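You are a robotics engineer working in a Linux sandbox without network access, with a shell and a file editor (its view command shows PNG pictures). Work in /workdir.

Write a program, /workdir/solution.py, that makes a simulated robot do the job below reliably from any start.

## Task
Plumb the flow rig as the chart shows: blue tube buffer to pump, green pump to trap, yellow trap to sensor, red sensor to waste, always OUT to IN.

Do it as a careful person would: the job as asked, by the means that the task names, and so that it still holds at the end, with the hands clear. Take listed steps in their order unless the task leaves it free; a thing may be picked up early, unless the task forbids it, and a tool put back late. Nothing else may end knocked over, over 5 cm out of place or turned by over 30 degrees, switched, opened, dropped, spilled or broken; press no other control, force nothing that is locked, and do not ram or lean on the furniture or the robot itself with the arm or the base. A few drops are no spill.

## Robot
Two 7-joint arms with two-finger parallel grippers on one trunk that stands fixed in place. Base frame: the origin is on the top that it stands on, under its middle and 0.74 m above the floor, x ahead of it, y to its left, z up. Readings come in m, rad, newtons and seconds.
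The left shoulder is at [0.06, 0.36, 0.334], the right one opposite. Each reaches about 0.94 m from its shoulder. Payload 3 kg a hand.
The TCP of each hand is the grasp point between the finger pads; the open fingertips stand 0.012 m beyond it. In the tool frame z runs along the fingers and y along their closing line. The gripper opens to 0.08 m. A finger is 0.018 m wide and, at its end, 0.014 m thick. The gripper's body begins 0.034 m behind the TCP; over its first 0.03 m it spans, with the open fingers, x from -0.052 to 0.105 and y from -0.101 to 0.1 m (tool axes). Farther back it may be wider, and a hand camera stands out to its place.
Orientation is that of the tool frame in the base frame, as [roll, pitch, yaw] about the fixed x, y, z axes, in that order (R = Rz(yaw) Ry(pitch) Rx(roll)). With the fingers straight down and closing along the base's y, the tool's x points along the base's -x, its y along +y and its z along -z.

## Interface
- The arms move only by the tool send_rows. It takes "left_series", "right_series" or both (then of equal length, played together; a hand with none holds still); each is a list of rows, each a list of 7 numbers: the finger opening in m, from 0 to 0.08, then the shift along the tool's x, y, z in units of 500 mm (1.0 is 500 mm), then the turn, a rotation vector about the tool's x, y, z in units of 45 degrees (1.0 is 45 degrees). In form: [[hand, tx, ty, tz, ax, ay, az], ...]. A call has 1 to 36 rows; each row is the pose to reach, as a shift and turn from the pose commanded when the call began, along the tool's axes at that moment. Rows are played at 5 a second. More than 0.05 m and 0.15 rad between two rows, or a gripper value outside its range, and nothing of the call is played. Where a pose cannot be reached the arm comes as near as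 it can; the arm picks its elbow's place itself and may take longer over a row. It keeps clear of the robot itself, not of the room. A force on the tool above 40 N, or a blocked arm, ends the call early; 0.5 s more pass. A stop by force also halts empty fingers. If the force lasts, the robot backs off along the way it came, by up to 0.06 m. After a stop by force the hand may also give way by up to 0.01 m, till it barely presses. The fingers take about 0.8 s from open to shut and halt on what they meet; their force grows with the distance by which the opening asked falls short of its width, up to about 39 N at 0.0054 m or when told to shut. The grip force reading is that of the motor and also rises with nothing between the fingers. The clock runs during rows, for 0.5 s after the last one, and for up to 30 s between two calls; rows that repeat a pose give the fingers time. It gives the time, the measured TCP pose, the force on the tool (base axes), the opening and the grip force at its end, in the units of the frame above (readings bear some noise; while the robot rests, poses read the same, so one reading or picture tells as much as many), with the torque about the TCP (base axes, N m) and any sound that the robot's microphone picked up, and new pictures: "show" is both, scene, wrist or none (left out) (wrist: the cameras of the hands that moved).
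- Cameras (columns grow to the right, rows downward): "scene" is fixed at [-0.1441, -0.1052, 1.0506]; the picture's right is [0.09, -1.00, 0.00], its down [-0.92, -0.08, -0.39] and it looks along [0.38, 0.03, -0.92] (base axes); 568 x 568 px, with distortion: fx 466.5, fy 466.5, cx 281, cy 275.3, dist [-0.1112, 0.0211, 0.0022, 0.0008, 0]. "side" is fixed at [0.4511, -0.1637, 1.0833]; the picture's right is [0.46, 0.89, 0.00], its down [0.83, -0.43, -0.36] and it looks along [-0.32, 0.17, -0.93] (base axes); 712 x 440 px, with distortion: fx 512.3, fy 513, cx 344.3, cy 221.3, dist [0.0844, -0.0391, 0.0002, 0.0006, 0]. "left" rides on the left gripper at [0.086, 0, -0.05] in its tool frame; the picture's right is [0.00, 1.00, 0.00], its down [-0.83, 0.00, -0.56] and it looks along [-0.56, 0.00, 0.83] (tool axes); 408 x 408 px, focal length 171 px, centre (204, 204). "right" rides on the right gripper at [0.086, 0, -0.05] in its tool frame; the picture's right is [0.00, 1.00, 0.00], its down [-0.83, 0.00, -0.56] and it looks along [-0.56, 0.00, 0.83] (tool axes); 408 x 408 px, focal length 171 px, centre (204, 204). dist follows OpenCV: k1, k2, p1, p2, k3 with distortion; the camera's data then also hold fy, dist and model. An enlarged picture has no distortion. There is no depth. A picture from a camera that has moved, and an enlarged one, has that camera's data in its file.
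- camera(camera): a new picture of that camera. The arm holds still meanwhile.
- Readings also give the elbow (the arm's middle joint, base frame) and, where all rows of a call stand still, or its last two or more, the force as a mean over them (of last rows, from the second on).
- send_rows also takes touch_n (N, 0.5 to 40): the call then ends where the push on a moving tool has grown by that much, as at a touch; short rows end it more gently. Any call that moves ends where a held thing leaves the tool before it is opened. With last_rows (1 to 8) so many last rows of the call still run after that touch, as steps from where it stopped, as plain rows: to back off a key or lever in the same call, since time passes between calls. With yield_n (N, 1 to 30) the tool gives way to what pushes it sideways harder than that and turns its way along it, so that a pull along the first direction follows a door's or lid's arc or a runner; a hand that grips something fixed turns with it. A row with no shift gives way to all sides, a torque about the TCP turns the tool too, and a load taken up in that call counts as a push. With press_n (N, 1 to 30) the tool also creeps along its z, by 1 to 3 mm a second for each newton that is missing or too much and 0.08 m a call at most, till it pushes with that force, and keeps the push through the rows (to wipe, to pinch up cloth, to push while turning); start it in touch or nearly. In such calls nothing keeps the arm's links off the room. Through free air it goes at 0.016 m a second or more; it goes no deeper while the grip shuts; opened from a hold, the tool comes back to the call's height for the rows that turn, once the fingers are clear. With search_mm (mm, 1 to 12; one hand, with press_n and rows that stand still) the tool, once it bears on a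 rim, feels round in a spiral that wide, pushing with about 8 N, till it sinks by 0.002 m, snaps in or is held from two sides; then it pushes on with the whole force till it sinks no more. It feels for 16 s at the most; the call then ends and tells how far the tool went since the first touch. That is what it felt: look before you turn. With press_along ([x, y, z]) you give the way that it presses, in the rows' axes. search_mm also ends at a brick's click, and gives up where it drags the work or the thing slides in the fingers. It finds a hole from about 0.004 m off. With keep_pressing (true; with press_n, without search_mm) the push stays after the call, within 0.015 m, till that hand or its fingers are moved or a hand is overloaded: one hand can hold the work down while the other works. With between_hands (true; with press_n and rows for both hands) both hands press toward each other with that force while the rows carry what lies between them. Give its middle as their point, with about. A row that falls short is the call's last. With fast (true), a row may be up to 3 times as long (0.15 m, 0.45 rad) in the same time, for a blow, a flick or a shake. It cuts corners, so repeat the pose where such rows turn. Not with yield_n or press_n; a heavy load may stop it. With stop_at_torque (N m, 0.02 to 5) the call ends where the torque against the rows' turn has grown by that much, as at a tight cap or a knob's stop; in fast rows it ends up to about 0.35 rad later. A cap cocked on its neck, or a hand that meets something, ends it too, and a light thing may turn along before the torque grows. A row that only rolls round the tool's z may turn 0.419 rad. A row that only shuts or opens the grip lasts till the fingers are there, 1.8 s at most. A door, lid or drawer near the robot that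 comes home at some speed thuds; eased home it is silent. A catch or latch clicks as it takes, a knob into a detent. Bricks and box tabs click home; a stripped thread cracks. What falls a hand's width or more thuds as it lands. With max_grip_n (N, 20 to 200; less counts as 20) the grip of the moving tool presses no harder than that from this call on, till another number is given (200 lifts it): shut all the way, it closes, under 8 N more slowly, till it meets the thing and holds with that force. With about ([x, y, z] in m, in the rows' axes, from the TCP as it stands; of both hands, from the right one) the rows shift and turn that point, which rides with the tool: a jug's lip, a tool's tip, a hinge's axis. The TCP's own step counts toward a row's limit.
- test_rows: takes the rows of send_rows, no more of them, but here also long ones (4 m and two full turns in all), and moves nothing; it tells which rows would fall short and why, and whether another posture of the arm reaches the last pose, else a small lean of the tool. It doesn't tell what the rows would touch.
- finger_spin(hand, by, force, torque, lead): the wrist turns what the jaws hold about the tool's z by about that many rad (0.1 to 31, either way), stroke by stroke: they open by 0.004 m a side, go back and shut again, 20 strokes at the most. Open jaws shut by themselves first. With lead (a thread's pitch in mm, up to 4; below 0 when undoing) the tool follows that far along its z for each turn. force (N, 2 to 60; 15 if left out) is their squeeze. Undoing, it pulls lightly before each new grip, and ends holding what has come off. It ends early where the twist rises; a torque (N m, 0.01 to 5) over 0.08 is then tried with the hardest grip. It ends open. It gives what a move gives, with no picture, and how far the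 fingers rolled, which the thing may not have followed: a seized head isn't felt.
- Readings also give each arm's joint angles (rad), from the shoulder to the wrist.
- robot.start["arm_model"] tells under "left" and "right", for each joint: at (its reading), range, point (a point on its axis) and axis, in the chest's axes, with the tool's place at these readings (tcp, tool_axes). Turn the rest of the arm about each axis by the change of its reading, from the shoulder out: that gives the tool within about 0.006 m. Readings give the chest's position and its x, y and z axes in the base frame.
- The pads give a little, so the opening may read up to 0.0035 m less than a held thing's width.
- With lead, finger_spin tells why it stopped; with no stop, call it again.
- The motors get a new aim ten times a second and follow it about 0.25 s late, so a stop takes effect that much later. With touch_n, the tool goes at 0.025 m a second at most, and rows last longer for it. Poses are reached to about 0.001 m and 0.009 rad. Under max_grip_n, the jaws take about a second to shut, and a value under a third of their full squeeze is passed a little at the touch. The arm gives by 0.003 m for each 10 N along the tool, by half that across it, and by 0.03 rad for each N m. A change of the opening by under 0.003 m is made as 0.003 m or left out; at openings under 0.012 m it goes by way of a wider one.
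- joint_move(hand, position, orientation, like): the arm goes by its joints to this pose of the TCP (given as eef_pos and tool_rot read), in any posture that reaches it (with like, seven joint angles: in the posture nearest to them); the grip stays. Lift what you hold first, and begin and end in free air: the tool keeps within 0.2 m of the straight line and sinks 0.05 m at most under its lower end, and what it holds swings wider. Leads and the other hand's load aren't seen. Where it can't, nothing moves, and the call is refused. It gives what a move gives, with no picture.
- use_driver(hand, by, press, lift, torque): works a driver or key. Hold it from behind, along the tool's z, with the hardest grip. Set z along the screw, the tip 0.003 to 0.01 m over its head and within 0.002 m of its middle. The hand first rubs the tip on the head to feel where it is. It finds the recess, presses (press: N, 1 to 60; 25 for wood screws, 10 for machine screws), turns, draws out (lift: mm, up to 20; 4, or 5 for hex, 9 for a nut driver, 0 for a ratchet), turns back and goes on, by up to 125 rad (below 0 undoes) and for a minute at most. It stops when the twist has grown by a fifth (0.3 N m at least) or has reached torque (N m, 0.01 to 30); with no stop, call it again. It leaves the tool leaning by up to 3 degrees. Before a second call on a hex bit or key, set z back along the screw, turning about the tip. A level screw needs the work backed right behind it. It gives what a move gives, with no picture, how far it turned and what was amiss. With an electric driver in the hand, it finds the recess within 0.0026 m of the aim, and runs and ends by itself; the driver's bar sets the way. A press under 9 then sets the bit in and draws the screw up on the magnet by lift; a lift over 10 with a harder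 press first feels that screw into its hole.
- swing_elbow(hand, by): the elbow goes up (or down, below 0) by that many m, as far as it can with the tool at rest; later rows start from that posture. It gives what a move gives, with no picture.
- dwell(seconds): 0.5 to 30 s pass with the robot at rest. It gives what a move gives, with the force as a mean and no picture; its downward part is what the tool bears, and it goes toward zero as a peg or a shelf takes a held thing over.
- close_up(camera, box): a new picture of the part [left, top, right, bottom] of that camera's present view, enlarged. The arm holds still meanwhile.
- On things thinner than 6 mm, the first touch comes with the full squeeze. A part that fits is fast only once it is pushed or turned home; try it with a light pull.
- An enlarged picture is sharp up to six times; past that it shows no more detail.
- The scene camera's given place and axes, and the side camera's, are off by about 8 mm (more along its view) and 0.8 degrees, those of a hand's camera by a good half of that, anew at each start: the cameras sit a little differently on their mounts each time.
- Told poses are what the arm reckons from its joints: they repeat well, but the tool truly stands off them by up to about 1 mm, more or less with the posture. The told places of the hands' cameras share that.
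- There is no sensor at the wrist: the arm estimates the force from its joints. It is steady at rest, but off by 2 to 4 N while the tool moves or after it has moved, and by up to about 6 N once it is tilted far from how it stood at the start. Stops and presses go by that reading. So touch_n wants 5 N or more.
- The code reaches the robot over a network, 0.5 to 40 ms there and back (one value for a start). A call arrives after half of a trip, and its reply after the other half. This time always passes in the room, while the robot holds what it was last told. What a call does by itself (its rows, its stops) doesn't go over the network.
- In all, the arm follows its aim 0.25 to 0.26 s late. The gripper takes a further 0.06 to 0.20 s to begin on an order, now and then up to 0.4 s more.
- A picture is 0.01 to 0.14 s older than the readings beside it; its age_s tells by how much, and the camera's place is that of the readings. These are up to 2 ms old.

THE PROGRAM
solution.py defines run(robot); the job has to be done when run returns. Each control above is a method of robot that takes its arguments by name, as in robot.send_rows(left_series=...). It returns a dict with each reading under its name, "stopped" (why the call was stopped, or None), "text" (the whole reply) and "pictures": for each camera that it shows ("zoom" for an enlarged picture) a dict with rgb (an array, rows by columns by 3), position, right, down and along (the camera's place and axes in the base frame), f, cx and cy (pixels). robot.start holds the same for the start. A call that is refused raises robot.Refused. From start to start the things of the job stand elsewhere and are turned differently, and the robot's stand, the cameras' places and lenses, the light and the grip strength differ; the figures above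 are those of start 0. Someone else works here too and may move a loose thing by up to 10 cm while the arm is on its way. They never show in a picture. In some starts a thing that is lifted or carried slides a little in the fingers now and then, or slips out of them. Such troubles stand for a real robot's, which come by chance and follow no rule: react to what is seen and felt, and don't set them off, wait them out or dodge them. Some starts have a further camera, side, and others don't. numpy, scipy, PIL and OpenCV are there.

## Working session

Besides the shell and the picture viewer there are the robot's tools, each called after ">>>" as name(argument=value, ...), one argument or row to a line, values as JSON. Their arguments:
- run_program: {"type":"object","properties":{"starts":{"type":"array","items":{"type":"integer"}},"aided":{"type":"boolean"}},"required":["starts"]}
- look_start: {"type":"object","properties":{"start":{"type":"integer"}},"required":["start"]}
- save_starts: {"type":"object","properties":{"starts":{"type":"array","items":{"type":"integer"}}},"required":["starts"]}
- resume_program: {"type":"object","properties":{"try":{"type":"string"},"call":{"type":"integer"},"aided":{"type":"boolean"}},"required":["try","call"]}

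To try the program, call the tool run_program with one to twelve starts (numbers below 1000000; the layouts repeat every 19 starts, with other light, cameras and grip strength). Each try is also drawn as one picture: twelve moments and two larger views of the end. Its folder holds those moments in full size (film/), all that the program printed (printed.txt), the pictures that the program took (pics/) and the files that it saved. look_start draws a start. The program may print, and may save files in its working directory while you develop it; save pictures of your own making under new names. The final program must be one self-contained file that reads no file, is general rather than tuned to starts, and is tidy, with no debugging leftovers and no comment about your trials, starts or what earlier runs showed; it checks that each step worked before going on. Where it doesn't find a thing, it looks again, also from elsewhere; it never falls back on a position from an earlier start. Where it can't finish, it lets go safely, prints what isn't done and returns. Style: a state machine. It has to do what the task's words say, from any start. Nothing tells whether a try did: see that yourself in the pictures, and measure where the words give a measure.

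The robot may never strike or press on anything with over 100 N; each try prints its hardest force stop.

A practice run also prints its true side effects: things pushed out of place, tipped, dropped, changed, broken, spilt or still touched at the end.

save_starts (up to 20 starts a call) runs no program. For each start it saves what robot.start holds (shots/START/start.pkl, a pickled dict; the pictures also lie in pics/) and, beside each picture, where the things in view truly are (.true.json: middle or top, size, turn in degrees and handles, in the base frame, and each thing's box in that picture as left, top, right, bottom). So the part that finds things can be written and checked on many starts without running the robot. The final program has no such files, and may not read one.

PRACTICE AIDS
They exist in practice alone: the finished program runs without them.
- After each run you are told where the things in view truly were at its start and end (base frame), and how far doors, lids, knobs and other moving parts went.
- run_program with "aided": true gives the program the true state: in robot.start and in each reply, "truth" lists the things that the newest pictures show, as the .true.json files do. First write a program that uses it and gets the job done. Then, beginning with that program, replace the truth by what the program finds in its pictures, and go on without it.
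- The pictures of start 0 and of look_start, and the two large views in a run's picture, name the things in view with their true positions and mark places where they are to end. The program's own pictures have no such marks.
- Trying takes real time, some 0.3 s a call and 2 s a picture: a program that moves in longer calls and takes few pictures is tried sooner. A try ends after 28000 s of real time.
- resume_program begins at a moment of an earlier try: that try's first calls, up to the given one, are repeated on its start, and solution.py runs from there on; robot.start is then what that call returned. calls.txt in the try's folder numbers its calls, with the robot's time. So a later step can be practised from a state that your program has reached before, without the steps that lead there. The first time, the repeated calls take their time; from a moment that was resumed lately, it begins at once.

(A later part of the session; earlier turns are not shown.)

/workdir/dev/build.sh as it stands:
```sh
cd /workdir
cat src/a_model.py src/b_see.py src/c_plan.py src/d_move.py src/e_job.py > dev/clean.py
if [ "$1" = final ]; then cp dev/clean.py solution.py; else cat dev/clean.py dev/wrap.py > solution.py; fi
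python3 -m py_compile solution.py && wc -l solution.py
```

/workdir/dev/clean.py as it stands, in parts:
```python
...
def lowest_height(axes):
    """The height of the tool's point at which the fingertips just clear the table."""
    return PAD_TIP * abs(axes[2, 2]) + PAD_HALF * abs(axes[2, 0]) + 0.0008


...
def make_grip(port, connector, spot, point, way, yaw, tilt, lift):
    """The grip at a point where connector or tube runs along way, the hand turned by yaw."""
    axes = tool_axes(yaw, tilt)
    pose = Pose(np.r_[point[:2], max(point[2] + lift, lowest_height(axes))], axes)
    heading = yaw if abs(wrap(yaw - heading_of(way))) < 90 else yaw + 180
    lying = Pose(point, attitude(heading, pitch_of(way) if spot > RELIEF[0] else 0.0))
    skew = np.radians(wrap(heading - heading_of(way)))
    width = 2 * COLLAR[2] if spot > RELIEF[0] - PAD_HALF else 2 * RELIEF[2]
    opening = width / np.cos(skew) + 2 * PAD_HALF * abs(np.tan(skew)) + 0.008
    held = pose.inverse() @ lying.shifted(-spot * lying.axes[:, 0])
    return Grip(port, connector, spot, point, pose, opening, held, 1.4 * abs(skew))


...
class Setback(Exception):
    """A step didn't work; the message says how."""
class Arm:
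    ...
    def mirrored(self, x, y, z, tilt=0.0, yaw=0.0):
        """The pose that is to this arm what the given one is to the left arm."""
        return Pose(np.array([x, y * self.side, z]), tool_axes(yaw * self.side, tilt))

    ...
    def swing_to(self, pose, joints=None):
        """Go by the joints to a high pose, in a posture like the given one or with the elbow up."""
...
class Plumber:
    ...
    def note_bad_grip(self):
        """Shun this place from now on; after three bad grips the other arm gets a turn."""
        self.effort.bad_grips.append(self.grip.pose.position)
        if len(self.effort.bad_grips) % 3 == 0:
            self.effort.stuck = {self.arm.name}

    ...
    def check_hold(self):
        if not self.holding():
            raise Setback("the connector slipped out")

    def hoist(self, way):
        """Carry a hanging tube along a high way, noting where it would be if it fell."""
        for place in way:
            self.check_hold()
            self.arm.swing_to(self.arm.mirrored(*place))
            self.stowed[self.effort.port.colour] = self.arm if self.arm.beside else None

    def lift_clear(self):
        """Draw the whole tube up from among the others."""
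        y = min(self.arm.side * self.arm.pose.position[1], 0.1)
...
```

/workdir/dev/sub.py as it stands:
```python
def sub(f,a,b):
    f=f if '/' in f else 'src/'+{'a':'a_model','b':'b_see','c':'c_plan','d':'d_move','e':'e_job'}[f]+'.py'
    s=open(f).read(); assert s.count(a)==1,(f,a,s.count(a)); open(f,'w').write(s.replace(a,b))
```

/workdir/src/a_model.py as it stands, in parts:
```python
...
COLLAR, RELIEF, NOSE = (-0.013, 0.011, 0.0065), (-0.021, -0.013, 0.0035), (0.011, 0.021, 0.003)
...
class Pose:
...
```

```bash
cd /workdir && sed -n 86,114p runs/042_start6/dev.txt | cut -c1-330; echo; sed -n 324,346p runs/042_start21/dev.txt | cut -c1-330; cat runs/042_start21/calls.txt | sed -n 276,284p | cut -c1-300
```

```text
  conn [0.2322 0.0679 0.0065] -53 0 0.92
  conn [0.1908 0.0557 0.0081] -97 7 0.9
  true [0.233, 0.067, 0.007] 127.0 0
  true [0.191, 0.055, 0.008] 83.0 6
  cpu 3.7
CHOOSE_GRIP red tube in WASTE IN left
  grip [0.226  0.0763 0.0145] [-23.  13.   0.] spot -0.011 open 0.033 cost 1.24  side [0. 0.]
HOVER red tube in WASTE IN left
    #86 107.1 send l  p [0.2175 0.0792 0.0542] [-23.6  13.    0. ] F [0.8, 0.9, -1.1] w 0.0338 q [-0.3  0.4  1.1  2.8 -1.8  0.4  2.1] ey 0.331 
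    #87 view 19
      fit red [ 0.3 -0.6 -0. ] 0.2 0.84
TAKE red tube in WASTE IN left
    #88 109.9 send l ['touch_n'] p [0.2262 0.076  0.0141] [-23.6  12.9   0. ] F [-2.3, 1.4, 0.3] w 0.0338 q [-0.3  0.7  1.   2.8 -2.   0.7  2.1] ey 0.3718 stops so far: 1, the hardest at 40 N | stopped in row 10 (left hand): the force on the tool passed its limit at 40 N (the readings are from after the stop); the commanded pose
    #89 111.2 send l  p [0.2262 0.0761 0.014 ] [-23.6  12.9   0. ] F [-2.3, 1.4, 0.3] w 0.0118 q [-0.3  0.7  1.   2.8 -2.   0.7  2.1] ey 0.3718 stops so far: 1, the hardest at 40 N
    #90 112.6 send l  p [0.2211 0.0784 0.0371] [-23.6  12.9   0. ] F [-0.4, 0.3, -2.3] w 0.0116 q [-0.4  0.6  1.1  2.8 -1.9  0.6  2. ] ey 0.3761 stops so far: 1, the hardest at 40 N
STOW red tube in WASTE IN left
      test no: row 1 (row 1: the arm would meet the robot's body; short by 0.015 m and 0.0 rad; another posture of th
      test no: row 1 (row 1: the arm would meet the robot's body; short by 0.015 m and 0.0 rad; another posture of th
      test no: row 1 (row 1: the arm would meet the robot's body; short by 0.015 m and 0.0 rad; another posture of th
    #94 113.6 send l  p [0.221  0.0782 0.0617] [-23.6  12.9   0. ] F [-0.7, -0.5, -2.2] w 0.0116 q [-0.5  0.5  1.3  2.8 -1.8  0.6  2. ] ey 0.3802 left hand out of reach, approached as far as the arm can: row 2 (row 2: the arm would meet the robot's body; short by 0.015 m and 0.0 rad) | stops so far: 1, the hardest at 40 N
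    #95 115.3 join l  p [0.2509 0.0927 0.0495] [-20.5  10.6   0.9] F [-8.8, -3.0, -2.3] w 0.0118 q [-0.5  0.5  1.1  2.8 -1.7  0.5  1.9] ey 0.3751 stops so far: 2, the hardest at 48 N | stopped (left hand): the force on the tool passed its limit at 48 N (the readings are from after the stop); the commanded pose is now the measure
  SETBACK stopped (left hand): the force on the tool passed its limit at 48 N (the readings are from after the stop); the commanded pose is now the measured one
RECOVER red tube in WASTE IN left
    #96 116.0 send l ['touch_n'] p [0.2511 0.0925 0.0496] [-20.5  10.7   0.9] F [-3.8, 0.0, -2.7] w 0.0118 q [-0.5  0.5  1.1  2.8 -1.7  0.5  1.9] ey 0.3751 stops so far: 3, the hardest at 48 N | stopped in row 1 (left hand): the force on the tool passed its limit at 40 N (the readings are from after the stop); the commanded pose
    #97 117.1 send l  p [0.2511 0.0924 0.0498] [-20.7  10.7   1. ] F [-1.6, 0.0, -1.2] w 0.0247 q [-0.5  0.5  1.1  2.8 -1.7  0.5  1.9] ey 0.3747 stops so far: 3, the hardest at 48 N
    #98 119.3 send l  p [0.2508 0.0925 0.0795] [-20.7  10.7   1. ] F [0.1, 0.9, -3.2] w 0.0247 q [-0.2  0.1  0.9  2.9 -1.3  0.2  1.7] ey 0.3111 stops so far: 3, the hardest at 48 N
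SEEK red tube in WASTE IN left
    #100 123.0 send l  p [ 0.2505 -0.019   0.2907] [-0.3 -0.  -0.1] F [-0.5, 0.6, -0.8] w 0.08 q [ 1.2 -0.3 -0.1  2.5 -0.   0.9  1.1] ey 0.3849 stops so far: 3, the hardest at 48 N
    #102 124.6 send l  p [ 0.2598 -0.0005  0.2404] [  0.3 -20.2  -0.3] F [0.5, 0.1, 0.6] w 0.08 q [ 1.2 -0.2 -0.3  2.5  0.3  1.   0.8] ey 0.3449 stops so far: 3, the hardest at 48 N

  true [0.168, -0.067, 0.007] -69.0 0
  cpu 2.8
CHOOSE_GRIP green tube in PUMP OUT right
  grip [ 0.1661 -0.0612  0.0145] [-59.  13.   0.] spot -0.007 open 0.024 cost 1.0 plug side [0. 0.]
HOVER green tube in PUMP OUT right
    #279 401.4 send r  p [ 0.162  -0.0548  0.0539] [-59.4  13.1   0.2] F [0.4, -0.6, -0.8] w 0.0241 q [-0.5 -0.4  2.1  2.8  0.6  0.4  2. ] ey -0.2189 
    #280 view 52
      fit green [-1.1  0.7 -0. ] 0.1 0.86
TAKE green tube in PUMP OUT right
    #281 404.1 send r ['touch_n'] p [ 0.1662 -0.0609  0.0141] [-59.4  12.7  -0.1] F [-1.5, 0.2, 1.3] w 0.0241 q [-1.  -0.4  2.5  2.8  0.6  0.2  2. ] ey -0.1759 stops so far: 1, the hardest at 40 N | stopped in row 10 (right hand): the force on the tool passed its limit at 40 N (the readings are from after the stop); the commande
    #282 405.3 send r  p [ 0.1662 -0.061   0.014 ] [-59.4  12.7  -0.1] F [-1.5, 0.3, 1.3] w 0.0119 q [-1.  -0.4  2.5  2.8  0.6  0.2  2. ] ey -0.1749 stops so far: 1, the hardest at 40 N
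    #283 407.0 send r ['touch_n'] p [ 0.1631 -0.0564  0.0393] [-59.3  12.8  -0.1] F [1.3, -2.2, -0.5] w 0.0119 q [-0.8 -0.4  2.3  2.8  0.5  0.3  2. ] ey -0.204 stops so far: 1, the hardest at 40 N
    #284 408.1 send r  p [ 0.1633 -0.0562  0.0393] [-59.4  12.7  -0.1] F [0.5, -1.8, -1.3] w 0.0119 q [-0.7 -0.4  2.2  2.8  0.6  0.3  2. ] ey -0.2029 stops so far: 1, the hardest at 40 N
CARRY green tube in PUMP OUT right
    #286 414.3 send r ['touch_n'] p [ 0.2401 -0.0264  0.0535] [-0.3 14.9 -0.1] F [-0.9, -2.2, 2.7] w 0.0119 q [-1.  -0.4  2.4  2.8  0.3  0.   1. ] ey -0.185 stops so far: 1, the hardest at 40 N
    #287 415.5 send r  p [ 0.2401 -0.0264  0.0536] [-0.3 14.9 -0.1] F [-0.8, -2.2, 2.7] w 0.0119 q [-1.  -0.4  2.4  2.8  0.3  0.   1. ] ey -0.185 stops so far: 1, the hardest at 40 N
AIM green tube in PUMP OUT right
    #288 view 53
      held (array([-0. , -0.4,  0. ]), 2) true (array([ 0.5, -0.5,  0.7]), 3)
    #290 418.2 send r  p [ 0.2474 -0.0263  0.0535] [ 0.2 14.5  0.1] F [-1.2, -1.4, 1.6] w 0.0119 q [-1.1 -0.4  2.4  2.8  0.3  0.   1. ] ey -0.1842 stops so far: 1, the hardest at 40 N
PRESS green tube in PUMP OUT right
    #291 422.4 send r ['press_n'] p [ 0.2615 -0.0261  0.0544] [ 0.8 12.4 -0.6] F [-1.7, -1.1, -0.7] w 0.0119 q [-1.2 -0.3  2.4  2.8  0.3  0.   1. ] ey -0.1869 the right tool went since the first touch: [0.0078, 0.0001, 0.0012] | heard: snap | stops so far: 1, the hardest at 40 N | stopped in row 3 (right hand): it sank and bears
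    #292 423.8 send r  p [ 0.2615 -0.0261  0.0544] [ 0.8 12.4 -0.6] F [-0.6, -1.2, -0.7] w 0.0317 q [-1.2 -0.3  2.4  2.8  0.3  0.   1. ] ey -0.1869 stops so far: 1, the hardest at 40 N
276 392.0 s close_up
277 396.3 s test_rows
278 396.3 s test_rows
279 401.4 s send_rows
280 401.4 s close_up
281 404.1 s send_rows
282 405.3 s send_rows
283 407.0 s send_rows
284 408.1 s send_rows
```

```bash
cd /workdir && python3 - <<'E'
import glob,re
for f in sorted(glob.glob('runs/03[3-9]*/dev.txt')+glob.glob('runs/04*/dev.txt')):
    st='';g=''
    for l in open(f):
        if l[0]!=' ': st=l.split()[0] if l.split() else st
        if l.startswith('  grip'): g=l.strip()[:75]
        if 'passed its limit' in l and l.lstrip().startswith('#'):
            print(f.split('/')[1],st,l.strip()[:90],re.search(r'limit at (\d+)',l)[1],g if st=='TAKE' else '')
E
```

```text
036_start2 HOVER #504 471.2 send l  p [0.1944 0.2198 0.0714] [-31.9 -27.8   0.4] F [-4.2, 3.9, 0.5] w 0.026 40 
036_start2 RECOVER #506 473.0 send l  p [0.1954 0.2206 0.0762] [-32.1 -28.4   0. ] F [-1.9, 2.3, 0.5] w 0.026 40 
037_start11 LAY_OUT #480 618.0 send r  p [ 0.2132 -0.0459  0.0245] [-0.  13.2  0.2] F [-1.2, 0.0, 1.5] w 0.022 40 
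037_start5 TAKE #598 902.6 send l  p [ 0.1993 -0.179   0.0163] [ -2.9 -15.   -0.3] F [-0.3, -0.2, 2.1] w 0 48 grip [ 0.1994 -0.1784  0.0147] [ -3. -15.   0.] spot -0.016 open 0.033 cost
038_start15 PRESS #378 605.6 send l  p [ 0.2672 -0.2221  0.0609] [ 0.7 23.3 -1.7] F [-0.1, -2.3, -1.7] w 0.0 40 
042_start21 TAKE #281 404.1 send r ['touch_n'] p [ 0.1662 -0.0609  0.0141] [-59.4  12.7  -0.1] F [-1.5, 0.2 40 grip [ 0.1661 -0.0612  0.0145] [-59.  13.   0.] spot -0.007 open 0.024 cost
042_start6 TAKE #88 109.9 send l ['touch_n'] p [0.2262 0.076  0.0141] [-23.6  12.9   0. ] F [-2.3, 1.4, 0. 40 grip [0.226  0.0763 0.0145] [-23.  13.   0.] spot -0.011 open 0.033 cost 1.
042_start6 STOW #95 115.3 join l  p [0.2509 0.0927 0.0495] [-20.5  10.6   0.9] F [-8.8, -3.0, -2.3] w 0.01 48 
042_start6 RECOVER #96 116.0 send l ['touch_n'] p [0.2511 0.0925 0.0496] [-20.5  10.7   0.9] F [-3.8, 0.0, -2 40 
```

```bash
cd /workdir && cat > /tmp/p.py <<'E'
exec(open('dev/sub.py').read())
sub('c','''    pose = Pose(np.r_[point[:2], max(point[2] + lift, lowest_height(axes))], axes)
''','''    lowest = lowest_height(axes) + 0.0005 * (spot > RELIEF[0])
    pose = Pose(np.r_[point[:2], max(point[2] + lift, lowest)], axes)
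''')
sub('e','''            self.check_hold()
            self.arm.swing_to(self.arm.mirrored(*place))
''','''            self.check_hold()
            if self.arm.pose.position[2] < 0.3:
                self.note_bad_grip()
                raise Setback("the tube doesn't come up")
            self.arm.swing_to(self.arm.mirrored(*place))
''')
E
python3 /tmp/p.py && sh dev/build.sh && python3 - <<'E'
import glob,re
n=0
for f in sorted(glob.glob('runs/0[234]*/dev.txt')):
    st='';g='';k=0;last='';n+=1;t0=0;prev=''
    for l in open(f):
        if l[0]!=' ': st=l.split()[0] if l.split() else st; k+= st=='TAKE'
        if l.startswith('  grip'): g=l.strip()[42:75]
        if l.lstrip().startswith('#') and ' p [' in l:
            t=float(l.split()[1])
            if st=='TAKE' and 'touch_n' not in l and 'touch_n' in prev and t-t0>5: t0=t; p0=l.split(' p ')[1][:26]
            if 'held thing left' in l: print(f.split('/')[1],'take',k,st,round(t-t0,1),'s',p0,l.strip()[:85],g)
            prev=l
print(n)
E
```

```text
1976 solution.py
021_start28 take 11 PRESS 23.8 s [ 0.2054 -0.0804  0.0156]  #501 403.3 send r ['press_n'] p [0.242  0.0869 0.0526] [-1.9 32.2 -0.1] F [-1.7, -0.5   0.] spot -0.011 open 0.028 cost
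024_start30 take 13 PRESS 15.7 s [ 0.2158 -0.099   0.0441]  #494 548.7 send l ['press_n'] p [ 0.2602 -0.1397  0.0636] [-0.1  5.5 -0.3] F [2.1, -0 .] spot -0.007 open 0.021 cost 6.
036_start3 take 2 STOW 15.9 s [0.2132 0.1549 0.0166] [36 #98 124.3 join l  p [0.4065 0.4782 0.439 ] [75.2 -3.3  0.1] F [-1.3, 0.6, 1.0] w 0.0  spot -0.016 open 0.028 cost 1.77 
042_start16 take 2 STOW 2.9 s [0.2375 0.1264 0.0151] [13 #134 118.2 send l  p [0.2433 0.1164 0.168 ] [ 8.8 10.5  0.5] F [-0.5, -0.5, 0.1] w 0. spot -0.007 open 0.028 cost 1.92 
042_start4 take 11 FETCH 15.5 s [0.4171 0.5028 0.0217] [93 #403 594.2 join l  p [ 0.2521 -0.1948  0.4404] [ 0.1 -0.8  0.5] F [-0.3, 2.3, -0.4] w spot -0.007 open 0.021 cost 0.13 
042_start6 take 4 CARRY 3.2 s [ 0.1699 -0.0793  0.0149]  #159 206.1 send r  p [0.2068 0.0232 0.0761] [-1.1 10.3 -0.3] F [-0.3, -0.3, -0.7] w 0 .] spot -0.011 open 0.024 cost 1.
66
```

>>> run_program(
  starts=[2000,2001,2002,2003,2004,2005,2006,2007,2008,2009,2010,2011],
  aided=true,
)

```text
start 2000: the program ran to its end; ended at 743 s after 505 calls; force stops 0; side effects: none; picture: runs/043_start2000/film.png
truly, at the start (base frame, m): yellow tube middle [0.088, 0.118, 0.004]; yellow connector middle [0.179, 0.173, 0.007], turned -73.0 degrees; yellow connector middle [0.195, 0.126, 0.007], turned -73.0 degrees; red tube middle [0.162, 0.117, 0.003]; red connector middle [0.242, 0.188, 0.007], turned -62.0 degrees; red connector middle [0.265, 0.143, 0.007], turned -62.0 degrees; blue tube middle [0.111, -0.078, 0.003]; blue connector middle [0.216, -0.059, 0.007], turned -94.0 degrees; blue connector middle [0.213, -0.109, 0.007], turned -94.0 degrees; green tube middle [0.058, -0.185, 0.003]; green connector middle [0.145, -0.123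, 0.007], turned -68.0 degrees; green connector middle [0.164, -0.169, 0.007], turned -68.0 degrees; plumbing chart middle [0.532, -0.052, 0.133], turned -91.0 degrees
truly, at the end (base frame, m): yellow tube middle [0.176, 0.003, 0.026]; yellow connector middle [0.269, 0.086, 0.047], turned -90.0 degrees; yellow connector middle [0.269, -0.086, 0.047], turned -90.0 degrees; red tube middle [0.171, -0.184, 0.022]; red connector middle [0.269, -0.138, 0.047], turned -90.0 degrees; red connector middle [0.269, -0.224, 0.047], turned -90.0 degrees; blue tube middle [0.18, 0.125, 0.024]; blue connector middle [0.268, 0.224, 0.047], turned -90.0 degrees; blue connector middle [0.269, 0.026, 0.046], turned -90.0 degrees; green tube middle [0.175, 0.056, 0.025]; green connector middle [0.269, 0.138, 0.047], turned -89.0 degrees; green connector middle [0.269, -0.026, 0.047], turned -89.0 degrees
All four tubes are plugged in.
0:svtP 1:svtP 2:svtP 3:svtLsvtP 4:svtSsvtFP 5:svtP 6:svtLvtPI 7:svsvtLsvtSsvtFP

start 2001: the program ran to its end; ended at 913 s after 611 calls; force stops 1, the hardest at 40 N; side effects: none; picture: runs/043_start2001/film.png
truly, at the start (base frame, m): yellow tube middle [0.084, 0.117, 0.004]; yellow connector middle [0.157, 0.195, 0.007], turned -57.0 degrees; yellow connector middle [0.185, 0.154, 0.007], turned -59.0 degrees; red tube middle [0.101, 0.074, 0.004]; red connector middle [0.216, 0.074, 0.007], turned -99.0 degrees; red connector middle [0.187, 0.024, 0.007], turned -99.0 degrees; blue tube middle [0.076, -0.106, 0.003]; blue connector middle [0.179, -0.079, 0.007], turned -89.0 degrees; blue connector middle [0.18, -0.129, 0.007], turned -89.0 degrees; green tube middle [0.146, -0.151, 0.003]; green connector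 middle [0.255, -0.138, 0.007], turned -124.0 degrees; green connector middle [0.228, -0.179, 0.007], turned -124.0 degrees; plumbing chart middle [0.519, 0.09, 0.133], turned -94.0 degrees
truly, at the end (base frame, m): yellow tube middle [0.177, 0.007, 0.023]; yellow connector middle [0.269, 0.086, 0.047], turned -90.0 degrees; yellow connector middle [0.269, -0.086, 0.047], turned -90.0 degrees; red tube middle [0.17, -0.182, 0.026]; red connector middle [0.269, -0.224, 0.047], turned 90.0 degrees; red connector middle [0.269, -0.138, 0.047], turned 90.0 degrees; blue tube middle [0.18, 0.124, 0.024]; blue connector middle [0.269, 0.224, 0.047], turned -89.0 degrees; blue connector middle [0.269, 0.026, 0.047], turned -90.0 degrees; green tube middle [0.183, 0.035, 0.025]; green connector middle [0.269, 0.138, 0.047], turned -90.0 degrees; green connector middle [0.269, -0.026, 0.047], turned -90.0 degrees
carry: stopped in row 8 (right hand): the held thing left the tool; the commanded pose is now the measured one
All four tubes are plugged in.
0:svt!svtP 1:svtP 2:svtLsvtLsvtLsvtLsvtP 3:svtLsvtP 4:svtSsvtFP 5:svtP 6:svtPI 7:svtSsvtFLvtP

start 2002: the program ran to its end; ended at 684 s after 471 calls; force stops 0; side effects: none; picture: runs/043_start2002/film.png
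truly, at the start (base frame, m): yellow tube middle [0.083, 0.178, 0.003]; yellow connector middle [0.189, 0.176, 0.007], turned -105.0 degrees; yellow connector middle [0.177, 0.128, 0.007], turned -105.0 degrees; red tube middle [0.061, 0.094, 0.003]; red connector middle [0.167, 0.081, 0.007], turned -110.0 degrees; red connector middle [0.149, 0.035, 0.007], turned -111.0 degrees; blue tube middle [0.135, 0.02, 0.003]; blue connector middle [0.239, 0.041, 0.007], turned -92.0 degrees; blue connector middle [0.237, -0.009, 0.007], turned -92.0 degrees; green tube middle [0.131, -0.12, 0.003]; green connector middle [0.228, -0.165, 0.007], turned -128.0 degrees; green connector middle [0.197, -0.204, 0.007], turned -128.0 degrees; plumbing chart middle [0.513, 0.035, 0.133], turned -92.0 degrees
truly, at the end (base frame, m): yellow tube middle [0.176, 0.003, 0.026]; yellow connector middle [0.269, 0.086, 0.047], turned -90.0 degrees; yellow connector middle [0.269, -0.086, 0.047], turned -90.0 degrees; red tube middle [0.172, -0.185, 0.021]; red connector middle [0.269, -0.138, 0.047], turned -90.0 degrees; red connector middle [0.269, -0.224, 0.047], turned -90.0 degrees; blue tube middle [0.18, 0.125, 0.024]; blue connector middle [0.269, 0.224, 0.047], turned -89.0 degrees; blue connector middle [0.269, 0.026, 0.047], turned -90.0 degrees; green tube middle [0.175, 0.057, 0.025]; green connector middle [0.269, 0.138, 0.047], turned -90.0 degrees; green connector middle [0.269, -0.026, 0.047], turned -90.0 degrees
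All four tubes are plugged in.
0:svtP 1:svtP 2:svtP 3:svtLsvtP 4:svtSsvtFP 5:svtP 6:svtPI 7:svtSsvtFLvtP

start 2003: the program ran to its end; ended at 706 s after 460 calls; force stops 0; side effects: none; picture: runs/043_start2003/film.png
truly, at the start (base frame, m): yellow tube middle [-0.003, 0.181, 0.003]; yellow connector middle [0.104, 0.18, 0.007], turned -104.0 degrees; yellow connector middle [0.092, 0.131, 0.007], turned -104.0 degrees; red tube middle [0.118, 0.076, 0.003]; red connector middle [0.217, 0.116, 0.007], turned -81.0 degrees; red connector middle [0.225, 0.067, 0.007], turned -81.0 degrees; blue tube middle [0.156, 0.001, 0.003]; blue connector middle [0.262, -0.002, 0.007], turned -105.0 degrees; blue connector middle [0.249, -0.05, 0.007], turned -105.0 degrees; green tube middle [0.052, -0.141, 0.003]; green connector middle [0.159, -0.136, 0.007], turned -101.0 degrees; green connector middle [0.149, -0.185, 0.007], turned -101.0 degrees; plumbing chart middle [0.516, -0.032, 0.133], turned -93.0 degrees
truly, at the end (base frame, m): yellow tube middle [0.176, 0.003, 0.026]; yellow connector middle [0.269, 0.086, 0.047], turned -90.0 degrees; yellow connector middle [0.269, -0.086, 0.047], turned -90.0 degrees; red tube middle [0.171, -0.184, 0.022]; red connector middle [0.269, -0.138, 0.047], turned -90.0 degrees; red connector middle [0.269, -0.224, 0.047], turned -90.0 degrees; blue tube middle [0.18, 0.124, 0.025]; blue connector middle [0.269, 0.224, 0.047], turned -89.0 degrees; blue connector middle [0.269, 0.026, 0.047], turned -90.0 degrees; green tube middle [0.175, 0.056, 0.025]; green connector middle [0.269, 0.138, 0.047], turned -90.0 degrees; green connector middle [0.269, -0.026, 0.047], turned -90.0 degrees
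press: stopped in row 1 (right hand): the arm was blocked (arm near the robot's body); the commanded pose is now the measured one
All four tubes are plugged in.
0:svtP! 1:svtP 2:svtP 3:svtLsvtP 4:svtSsvtFP 5:svtP 6:svtLsvtPI 7:svtSsvtFP

start 2004: the program ran to its end; ended at 685 s after 462 calls; force stops 0; side effects: none; picture: runs/043_start2004/film.png
truly, at the start (base frame, m): yellow tube middle [0.021, 0.147, 0.005]; yellow connector middle [0.126, 0.165, 0.007], turned -95.0 degrees; yellow connector middle [0.124, 0.117, 0.007], turned -92.0 degrees; red tube middle [0.106, 0.124, 0.003]; red connector middle [0.203, 0.08, 0.007], turned -128.0 degrees; red connector middle [0.172, 0.04, 0.007], turned -128.0 degrees; blue tube middle [0.121, -0.099, 0.003]; blue connector middle [0.195, -0.022, 0.007], turned -57.0 degrees; blue connector middle [0.222, -0.064, 0.007], turned -57.0 degrees; green tube middle [0.078, -0.202, 0.003]; green connector middle [0.185, -0.195, 0.007], turned -100.0 degrees; green connector middle [0.176, -0.244, 0.007], turned -100.0 degrees; plumbing chart middle [0.522, -0.015, 0.133], turned -89.0 degrees
truly, at the end (base frame, m): yellow tube middle [0.175, 0.002, 0.026]; yellow connector middle [0.269, 0.086, 0.047], turned -90.0 degrees; yellow connector middle [0.269, -0.086, 0.047], turned -91.0 degrees; red tube middle [0.171, -0.182, 0.023]; red connector middle [0.269, -0.138, 0.047], turned -90.0 degrees; red connector middle [0.269, -0.224, 0.047], turned -90.0 degrees; blue tube middle [0.18, 0.125, 0.024]; blue connector middle [0.269, 0.224, 0.047], turned -90.0 degrees; blue connector middle [0.269, 0.026, 0.047], turned -90.0 degrees; green tube middle [0.175, 0.056, 0.025]; green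 connector middle [0.269, 0.138, 0.047], turned -90.0 degrees; green connector middle [0.269, -0.026, 0.047], turned -90.0 degrees
stow: it found no way there; nothing moved
All four tubes are plugged in.
0:svtP 1:svtP 2:svtP 3:svtLsvtP 4:svtSsvtFP 5:svtP 6:svtPI 7:svtS!svtSsvtFP

start 2005: the program ran to its end; ended at 852 s after 586 calls; force stops 0; side effects: none; picture: runs/043_start2005/film.png
truly, at the start (base frame, m): yellow tube middle [0.155, 0.105, 0.003]; yellow connector middle [0.225, 0.185, 0.007], turned -56.0 degrees; yellow connector middle [0.255, 0.145, 0.007], turned -55.0 degrees; red tube middle [0.072, 0.091, 0.005]; red connector middle [0.177, 0.071, 0.007], turned -110.0 degrees; red connector middle [0.165, 0.057, 0.007], turned -97.0 degrees; blue tube middle [0.123, -0.019, 0.003]; blue connector middle [0.221, -0.057, 0.007], turned -122.0 degrees; blue connector middle [0.195, -0.099, 0.007], turned -127.0 degrees; green tube middle [0.141, -0.197, 0.003]; green connector middle [0.248, -0.203, 0.007], turned -106.0 degrees; green connector middle [0.234, -0.251, 0.007], turned -106.0 degrees; plumbing chart middle [0.514, 0.004, 0.133], turned -90.0 degrees
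truly, at the end (base frame, m): yellow tube middle [0.177, 0.002, 0.026]; yellow connector middle [0.269, 0.086, 0.047], turned -90.0 degrees; yellow connector middle [0.269, -0.086, 0.047], turned -90.0 degrees; red tube middle [0.17, -0.183, 0.025]; red connector middle [0.269, -0.224, 0.047], turned 90.0 degrees; red connector middle [0.269, -0.138, 0.047], turned 89.0 degrees; blue tube middle [0.18, 0.125, 0.024]; blue connector middle [0.269, 0.224, 0.047], turned -90.0 degrees; blue connector middle [0.269, 0.026, 0.047], turned -90.0 degrees; green tube middle [0.175, 0.056, 0.025]; green connector middle [0.269, 0.138, 0.047], turned -90.0 degrees; green connector middle [0.269, -0.026, 0.047], turned -90.0 degrees
All four tubes are plugged in.
0:svtP 1:svtP 2:svtP 3:svtLsvtP 4:svtSsvtFPR 5:svtLsvtP 6:svtLsvtPIRI 7:svtLsvtLsvtSsvtFP

start 2006: the program ran to its end; ended at 784 s after 584 calls; force stops 0; side effects: none; picture: runs/043_start2006/film.png
truly, at the start (base frame, m): yellow tube middle [0.096, 0.152, 0.005]; yellow connector middle [0.165, 0.233, 0.007], turned -54.0 degrees; yellow connector middle [0.194, 0.194, 0.007], turned -53.0 degrees; red tube middle [0.105, 0.141, 0.005]; red connector middle [0.204, 0.102, 0.007], turned -126.0 degrees; red connector middle [0.174, 0.059, 0.007], turned -125.0 degrees; blue tube middle [0.058, -0.087, 0.004]; blue connector middle [0.14, -0.018, 0.007], turned -63.0 degrees; blue connector middle [0.162, -0.063, 0.007], turned -63.0 degrees; green tube middle [0.14, -0.117, 0.003]; green connector middle [0.246, -0.13, 0.007], turned -110.0 degrees; green connector middle [0.229, -0.177, 0.007], turned -110.0 degrees; plumbing chart middle [0.508, -0.004, 0.133], turned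 -91.0 degrees
truly, at the end (base frame, m): yellow tube middle [0.178, -0.001, 0.024]; yellow connector middle [0.269, 0.086, 0.047], turned -90.0 degrees; yellow connector middle [0.269, -0.086, 0.047], turned -90.0 degrees; red tube middle [0.171, -0.181, 0.025]; red connector middle [0.269, -0.224, 0.047], turned 90.0 degrees; red connector middle [0.269, -0.138, 0.047], turned 90.0 degrees; blue tube middle [0.18, 0.124, 0.024]; blue connector middle [0.269, 0.224, 0.047], turned -90.0 degrees; blue connector middle [0.269, 0.026, 0.047], turned -90.0 degrees; green tube middle [0.175, 0.058, 0.026]; green connector middle [0.269, 0.138, 0.047], turned -90.0 degrees; green connector middle [0.269, -0.026, 0.047], turned -92.0 degrees
All four tubes are plugged in.
0:svtLvtP 1:svtP 2:svtP 3:svtP 4:svtSsvtFP 5:svtP 6:svtLsvtPI 7:svsvsvssvsvsvsvsvsvsvtFLsvtLsvtP

start 2007: the program ran to its end; ended at 824 s after 546 calls; force stops 1, the hardest at 40 N; side effects: none; picture: runs/043_start2007/film.png
truly, at the start (base frame, m): yellow tube middle [0.109, 0.169, 0.003]; yellow connector middle [0.215, 0.185, 0.007], turned -95.0 degrees; yellow connector middle [0.21, 0.135, 0.007], turned -95.0 degrees; red tube middle [0.14, 0.003, 0.003]; red connector middle [0.217, 0.077, 0.007], turned -60.0 degrees; red connector middle [0.242, 0.033, 0.007], turned -60.0 degrees; blue tube middle [0.079, -0.122, 0.003]; blue connector middle [0.154, -0.046, 0.007], turned -58.0 degrees; blue connector middle [0.18, -0.088, 0.007], turned -58.0 degrees; green tube middle [0.135, -0.218, 0.003]; green connector middle [0.24, -0.234, 0.007], turned -112.0 degrees; green connector middle [0.221, -0.281, 0.007], turned -112.0 degrees; plumbing chart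 middle [0.514, 0.0, 0.133], turned -87.0 degrees
truly, at the end (base frame, m): yellow tube middle [0.176, 0.002, 0.026]; yellow connector middle [0.269, 0.086, 0.047], turned -90.0 degrees; yellow connector middle [0.269, -0.086, 0.047], turned -90.0 degrees; red tube middle [0.171, -0.182, 0.022]; red connector middle [0.269, -0.138, 0.047], turned -91.0 degrees; red connector middle [0.269, -0.224, 0.047], turned -90.0 degrees; blue tube middle [0.18, 0.125, 0.024]; blue connector middle [0.269, 0.224, 0.047], turned -90.0 degrees; blue connector middle [0.269, 0.026, 0.047], turned -90.0 degrees; green tube middle [0.175, 0.057, 0.025]; green connector middle [0.269, 0.138, 0.047], turned -90.0 degrees; green connector middle [0.269, -0.026, 0.047], turned -91.0 degrees
All four tubes are plugged in.
0:svtLvtPLsvtP 1:svtP 2:svtPRI 3:svtLsvtP 4:svtSsvtFP 5:svtP 6:svtLsvtPI 7:svtSsvtFP

start 2008: the program ran to its end; ended at 737 s after 483 calls; force stops 0; side effects: none; picture: runs/043_start2008/film.png
truly, at the start (base frame, m): yellow tube middle [0.151, 0.178, 0.003]; yellow connector middle [0.254, 0.206, 0.007], turned -88.0 degrees; yellow connector middle [0.255, 0.156, 0.007], turned -88.0 degrees; red tube middle [0.149, 0.007, 0.003]; red connector middle [0.229, 0.076, 0.007], turned -69.0 degrees; red connector middle [0.257, 0.026, 0.007], turned -66.0 degrees; blue tube middle [0.142, -0.011, 0.006]; blue connector middle [0.25, -0.016, 0.007], turned -104.0 degrees; blue connector middle [0.233, -0.063, 0.007], turned -105.0 degrees; green tube middle [0.084, -0.134, 0.003]; green connector middle [0.188, -0.158, 0.007], turned -117.0 degrees; green connector middle [0.166, -0.203, 0.007], turned -117.0 degrees; plumbing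 chart middle [0.528, -0.038, 0.133], turned -91.0 degrees
truly, at the end (base frame, m): yellow tube middle [0.176, 0.0, 0.026]; yellow connector middle [0.269, 0.086, 0.047], turned -90.0 degrees; yellow connector middle [0.269, -0.086, 0.047], turned -91.0 degrees; red tube middle [0.171, -0.181, 0.023]; red connector middle [0.269, -0.138, 0.047], turned -90.0 degrees; red connector middle [0.269, -0.224, 0.047], turned -90.0 degrees; blue tube middle [0.181, 0.126, 0.024]; blue connector middle [0.269, 0.224, 0.047], turned -90.0 degrees; blue connector middle [0.269, 0.026, 0.047], turned -90.0 degrees; green tube middle [0.175, 0.056, 0.025]; green connector middle [0.269, 0.138, 0.047], turned -90.0 degrees; green connector middle [0.269, -0.026, 0.046], turned -89.0 degrees
All four tubes are plugged in.
0:svtP 1:svtP 2:svtPRI 3:svtLsvtP 4:svtSsvtFP 5:svtP 6:svtLsvtPI 7:svtSsvtFP

start 2009: the program ran to its end; ended at 770 s after 508 calls; force stops 0; side effects: none; picture: runs/043_start2009/film.png
truly, at the start (base frame, m): yellow tube middle [0.08, 0.19, 0.004]; yellow connector middle [0.175, 0.243, 0.007], turned -72.0 degrees; yellow connector middle [0.182, 0.199, 0.007], turned -70.0 degrees; red tube middle [0.123, 0.137, 0.004]; red connector middle [0.223, 0.161, 0.007], turned -95.0 degrees; red connector middle [0.23, 0.109, 0.007], turned -91.0 degrees; blue tube middle [0.067, -0.118, 0.003]; blue connector middle [0.151, -0.053, 0.007], turned -66.0 degrees; blue connector middle [0.171, -0.099, 0.007], turned -66.0 degrees; green tube middle [0.137, -0.152, 0.003]; green connector middle [0.239, -0.11, 0.007], turned -95.0 degrees; green connector middle [0.235, -0.16, 0.007], turned -95.0 degrees; plumbing chart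 middle [0.507, -0.003, 0.133], turned -91.0 degrees
truly, at the end (base frame, m): yellow tube middle [0.177, 0.003, 0.024]; yellow connector middle [0.269, 0.086, 0.047], turned -91.0 degrees; yellow connector middle [0.269, -0.086, 0.047], turned -90.0 degrees; red tube middle [0.17, -0.188, 0.029]; red connector middle [0.269, -0.224, 0.047], turned 90.0 degrees; red connector middle [0.269, -0.138, 0.047], turned 90.0 degrees; blue tube middle [0.18, 0.125, 0.024]; blue connector middle [0.269, 0.224, 0.047], turned -89.0 degrees; blue connector middle [0.269, 0.026, 0.047], turned -89.0 degrees; green tube middle [0.176, 0.046, 0.026]; green connector middle [0.269, 0.138, 0.047], turned -90.0 degrees; green connector middle [0.269, -0.026, 0.047], turned -90.0 degrees
All four tubes are plugged in.
0:svtLvtP 1:svtP 2:svtLsvtP 3:svtP 4:svtSsvtFP 5:svtLsvtP 6:svtLsvtPI 7:svtSsvtFP

start 2010: the program ran to its end; ended at 718 s after 480 calls; force stops 0; side effects: none; picture: runs/043_start2010/film.png
truly, at the start (base frame, m): yellow tube middle [0.134, 0.146, 0.005]; yellow connector middle [0.229, 0.199, 0.007], turned -73.0 degrees; yellow connector middle [0.238, 0.149, 0.007], turned -74.0 degrees; red tube middle [0.099, 0.075, 0.004]; red connector middle [0.2, 0.053, 0.007], turned -118.0 degrees; red connector middle [0.185, 0.009, 0.007], turned -115.0 degrees; blue tube middle [0.121, -0.09, 0.003]; blue connector middle [0.228, -0.082, 0.007], turned -99.0 degrees; blue connector middle [0.22, -0.132, 0.007], turned -99.0 degrees; green tube middle [0.009, -0.2, 0.003]; green connector middle [0.096, -0.139, 0.007], turned -69.0 degrees; green connector middle [0.114, -0.186, 0.007], turned -69.0 degrees; plumbing chart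 middle [0.526, 0.012, 0.133], turned -89.0 degrees
truly, at the end (base frame, m): yellow tube middle [0.176, 0.002, 0.026]; yellow connector middle [0.269, 0.086, 0.047], turned -90.0 degrees; yellow connector middle [0.269, -0.086, 0.047], turned -90.0 degrees; red tube middle [0.171, -0.185, 0.022]; red connector middle [0.269, -0.138, 0.047], turned -90.0 degrees; red connector middle [0.269, -0.224, 0.047], turned -90.0 degrees; blue tube middle [0.18, 0.126, 0.024]; blue connector middle [0.269, 0.224, 0.047], turned -90.0 degrees; blue connector middle [0.269, 0.026, 0.047], turned -90.0 degrees; green tube middle [0.175, 0.056, 0.025]; green connector middle [0.269, 0.138, 0.047], turned -90.0 degrees; green connector middle [0.269, -0.026, 0.047], turned -90.0 degrees
All four tubes are plugged in.
0:svtP 1:svtP 2:svtP 3:svtLvtP 4:svtSsvtFLsvtP 5:svtP 6:svtLsvtPI 7:svtSsvtFP

start 2011: the program ran to its end; ended at 949 s after 661 calls; force stops 0; side effects: none; picture: runs/043_start2011/film.png
truly, at the start (base frame, m): yellow tube middle [0.077, 0.197, 0.004]; yellow connector middle [0.174, 0.243, 0.007], turned -77.0 degrees; yellow connector middle [0.181, 0.2, 0.007], turned -75.0 degrees; red tube middle [0.144, 0.163, 0.003]; red connector middle [0.25, 0.175, 0.007], turned -96.0 degrees; red connector middle [0.244, 0.126, 0.007], turned -97.0 degrees; blue tube middle [0.117, 0.069, 0.003]; blue connector middle [0.223, 0.057, 0.007], turned -110.0 degrees; blue connector middle [0.206, 0.01, 0.007], turned -110.0 degrees; green tube middle [0.137, -0.192, 0.003]; green connector middle [0.243, -0.196, 0.007], turned -106.0 degrees; green connector middle [0.23, -0.244, 0.007], turned -106.0 degrees; plumbing chart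 middle [0.517, 0.011, 0.133], turned -86.0 degrees
truly, at the end (base frame, m): yellow tube middle [0.188, -0.009, 0.045]; yellow connector middle [0.269, 0.086, 0.047], turned 90.0 degrees; yellow connector middle [0.269, -0.086, 0.047], turned -90.0 degrees; red tube middle [0.171, -0.183, 0.022]; red connector middle [0.269, -0.138, 0.047], turned -90.0 degrees; red connector middle [0.269, -0.224, 0.047], turned -90.0 degrees; blue tube middle [0.18, 0.125, 0.025]; blue connector middle [0.269, 0.224, 0.047], turned -89.0 degrees; blue connector middle [0.269, 0.026, 0.047], turned -90.0 degrees; green tube middle [0.175, 0.053, 0.026]; green connector middle [0.269, 0.138, 0.047], turned -89.0 degrees; green connector middle [0.268, -0.026, 0.048], turned -90.0 degrees
lay_out: the tube is caught
All four tubes are plugged in.
0:svtP 1:svtP 2:svtP 3:svtLsvtP 4:svtSsvtFLsvtLsvtLsvtPULsvtP 5:svtL!ssvtP 6:svtPI 7:svtSsvtFP
```

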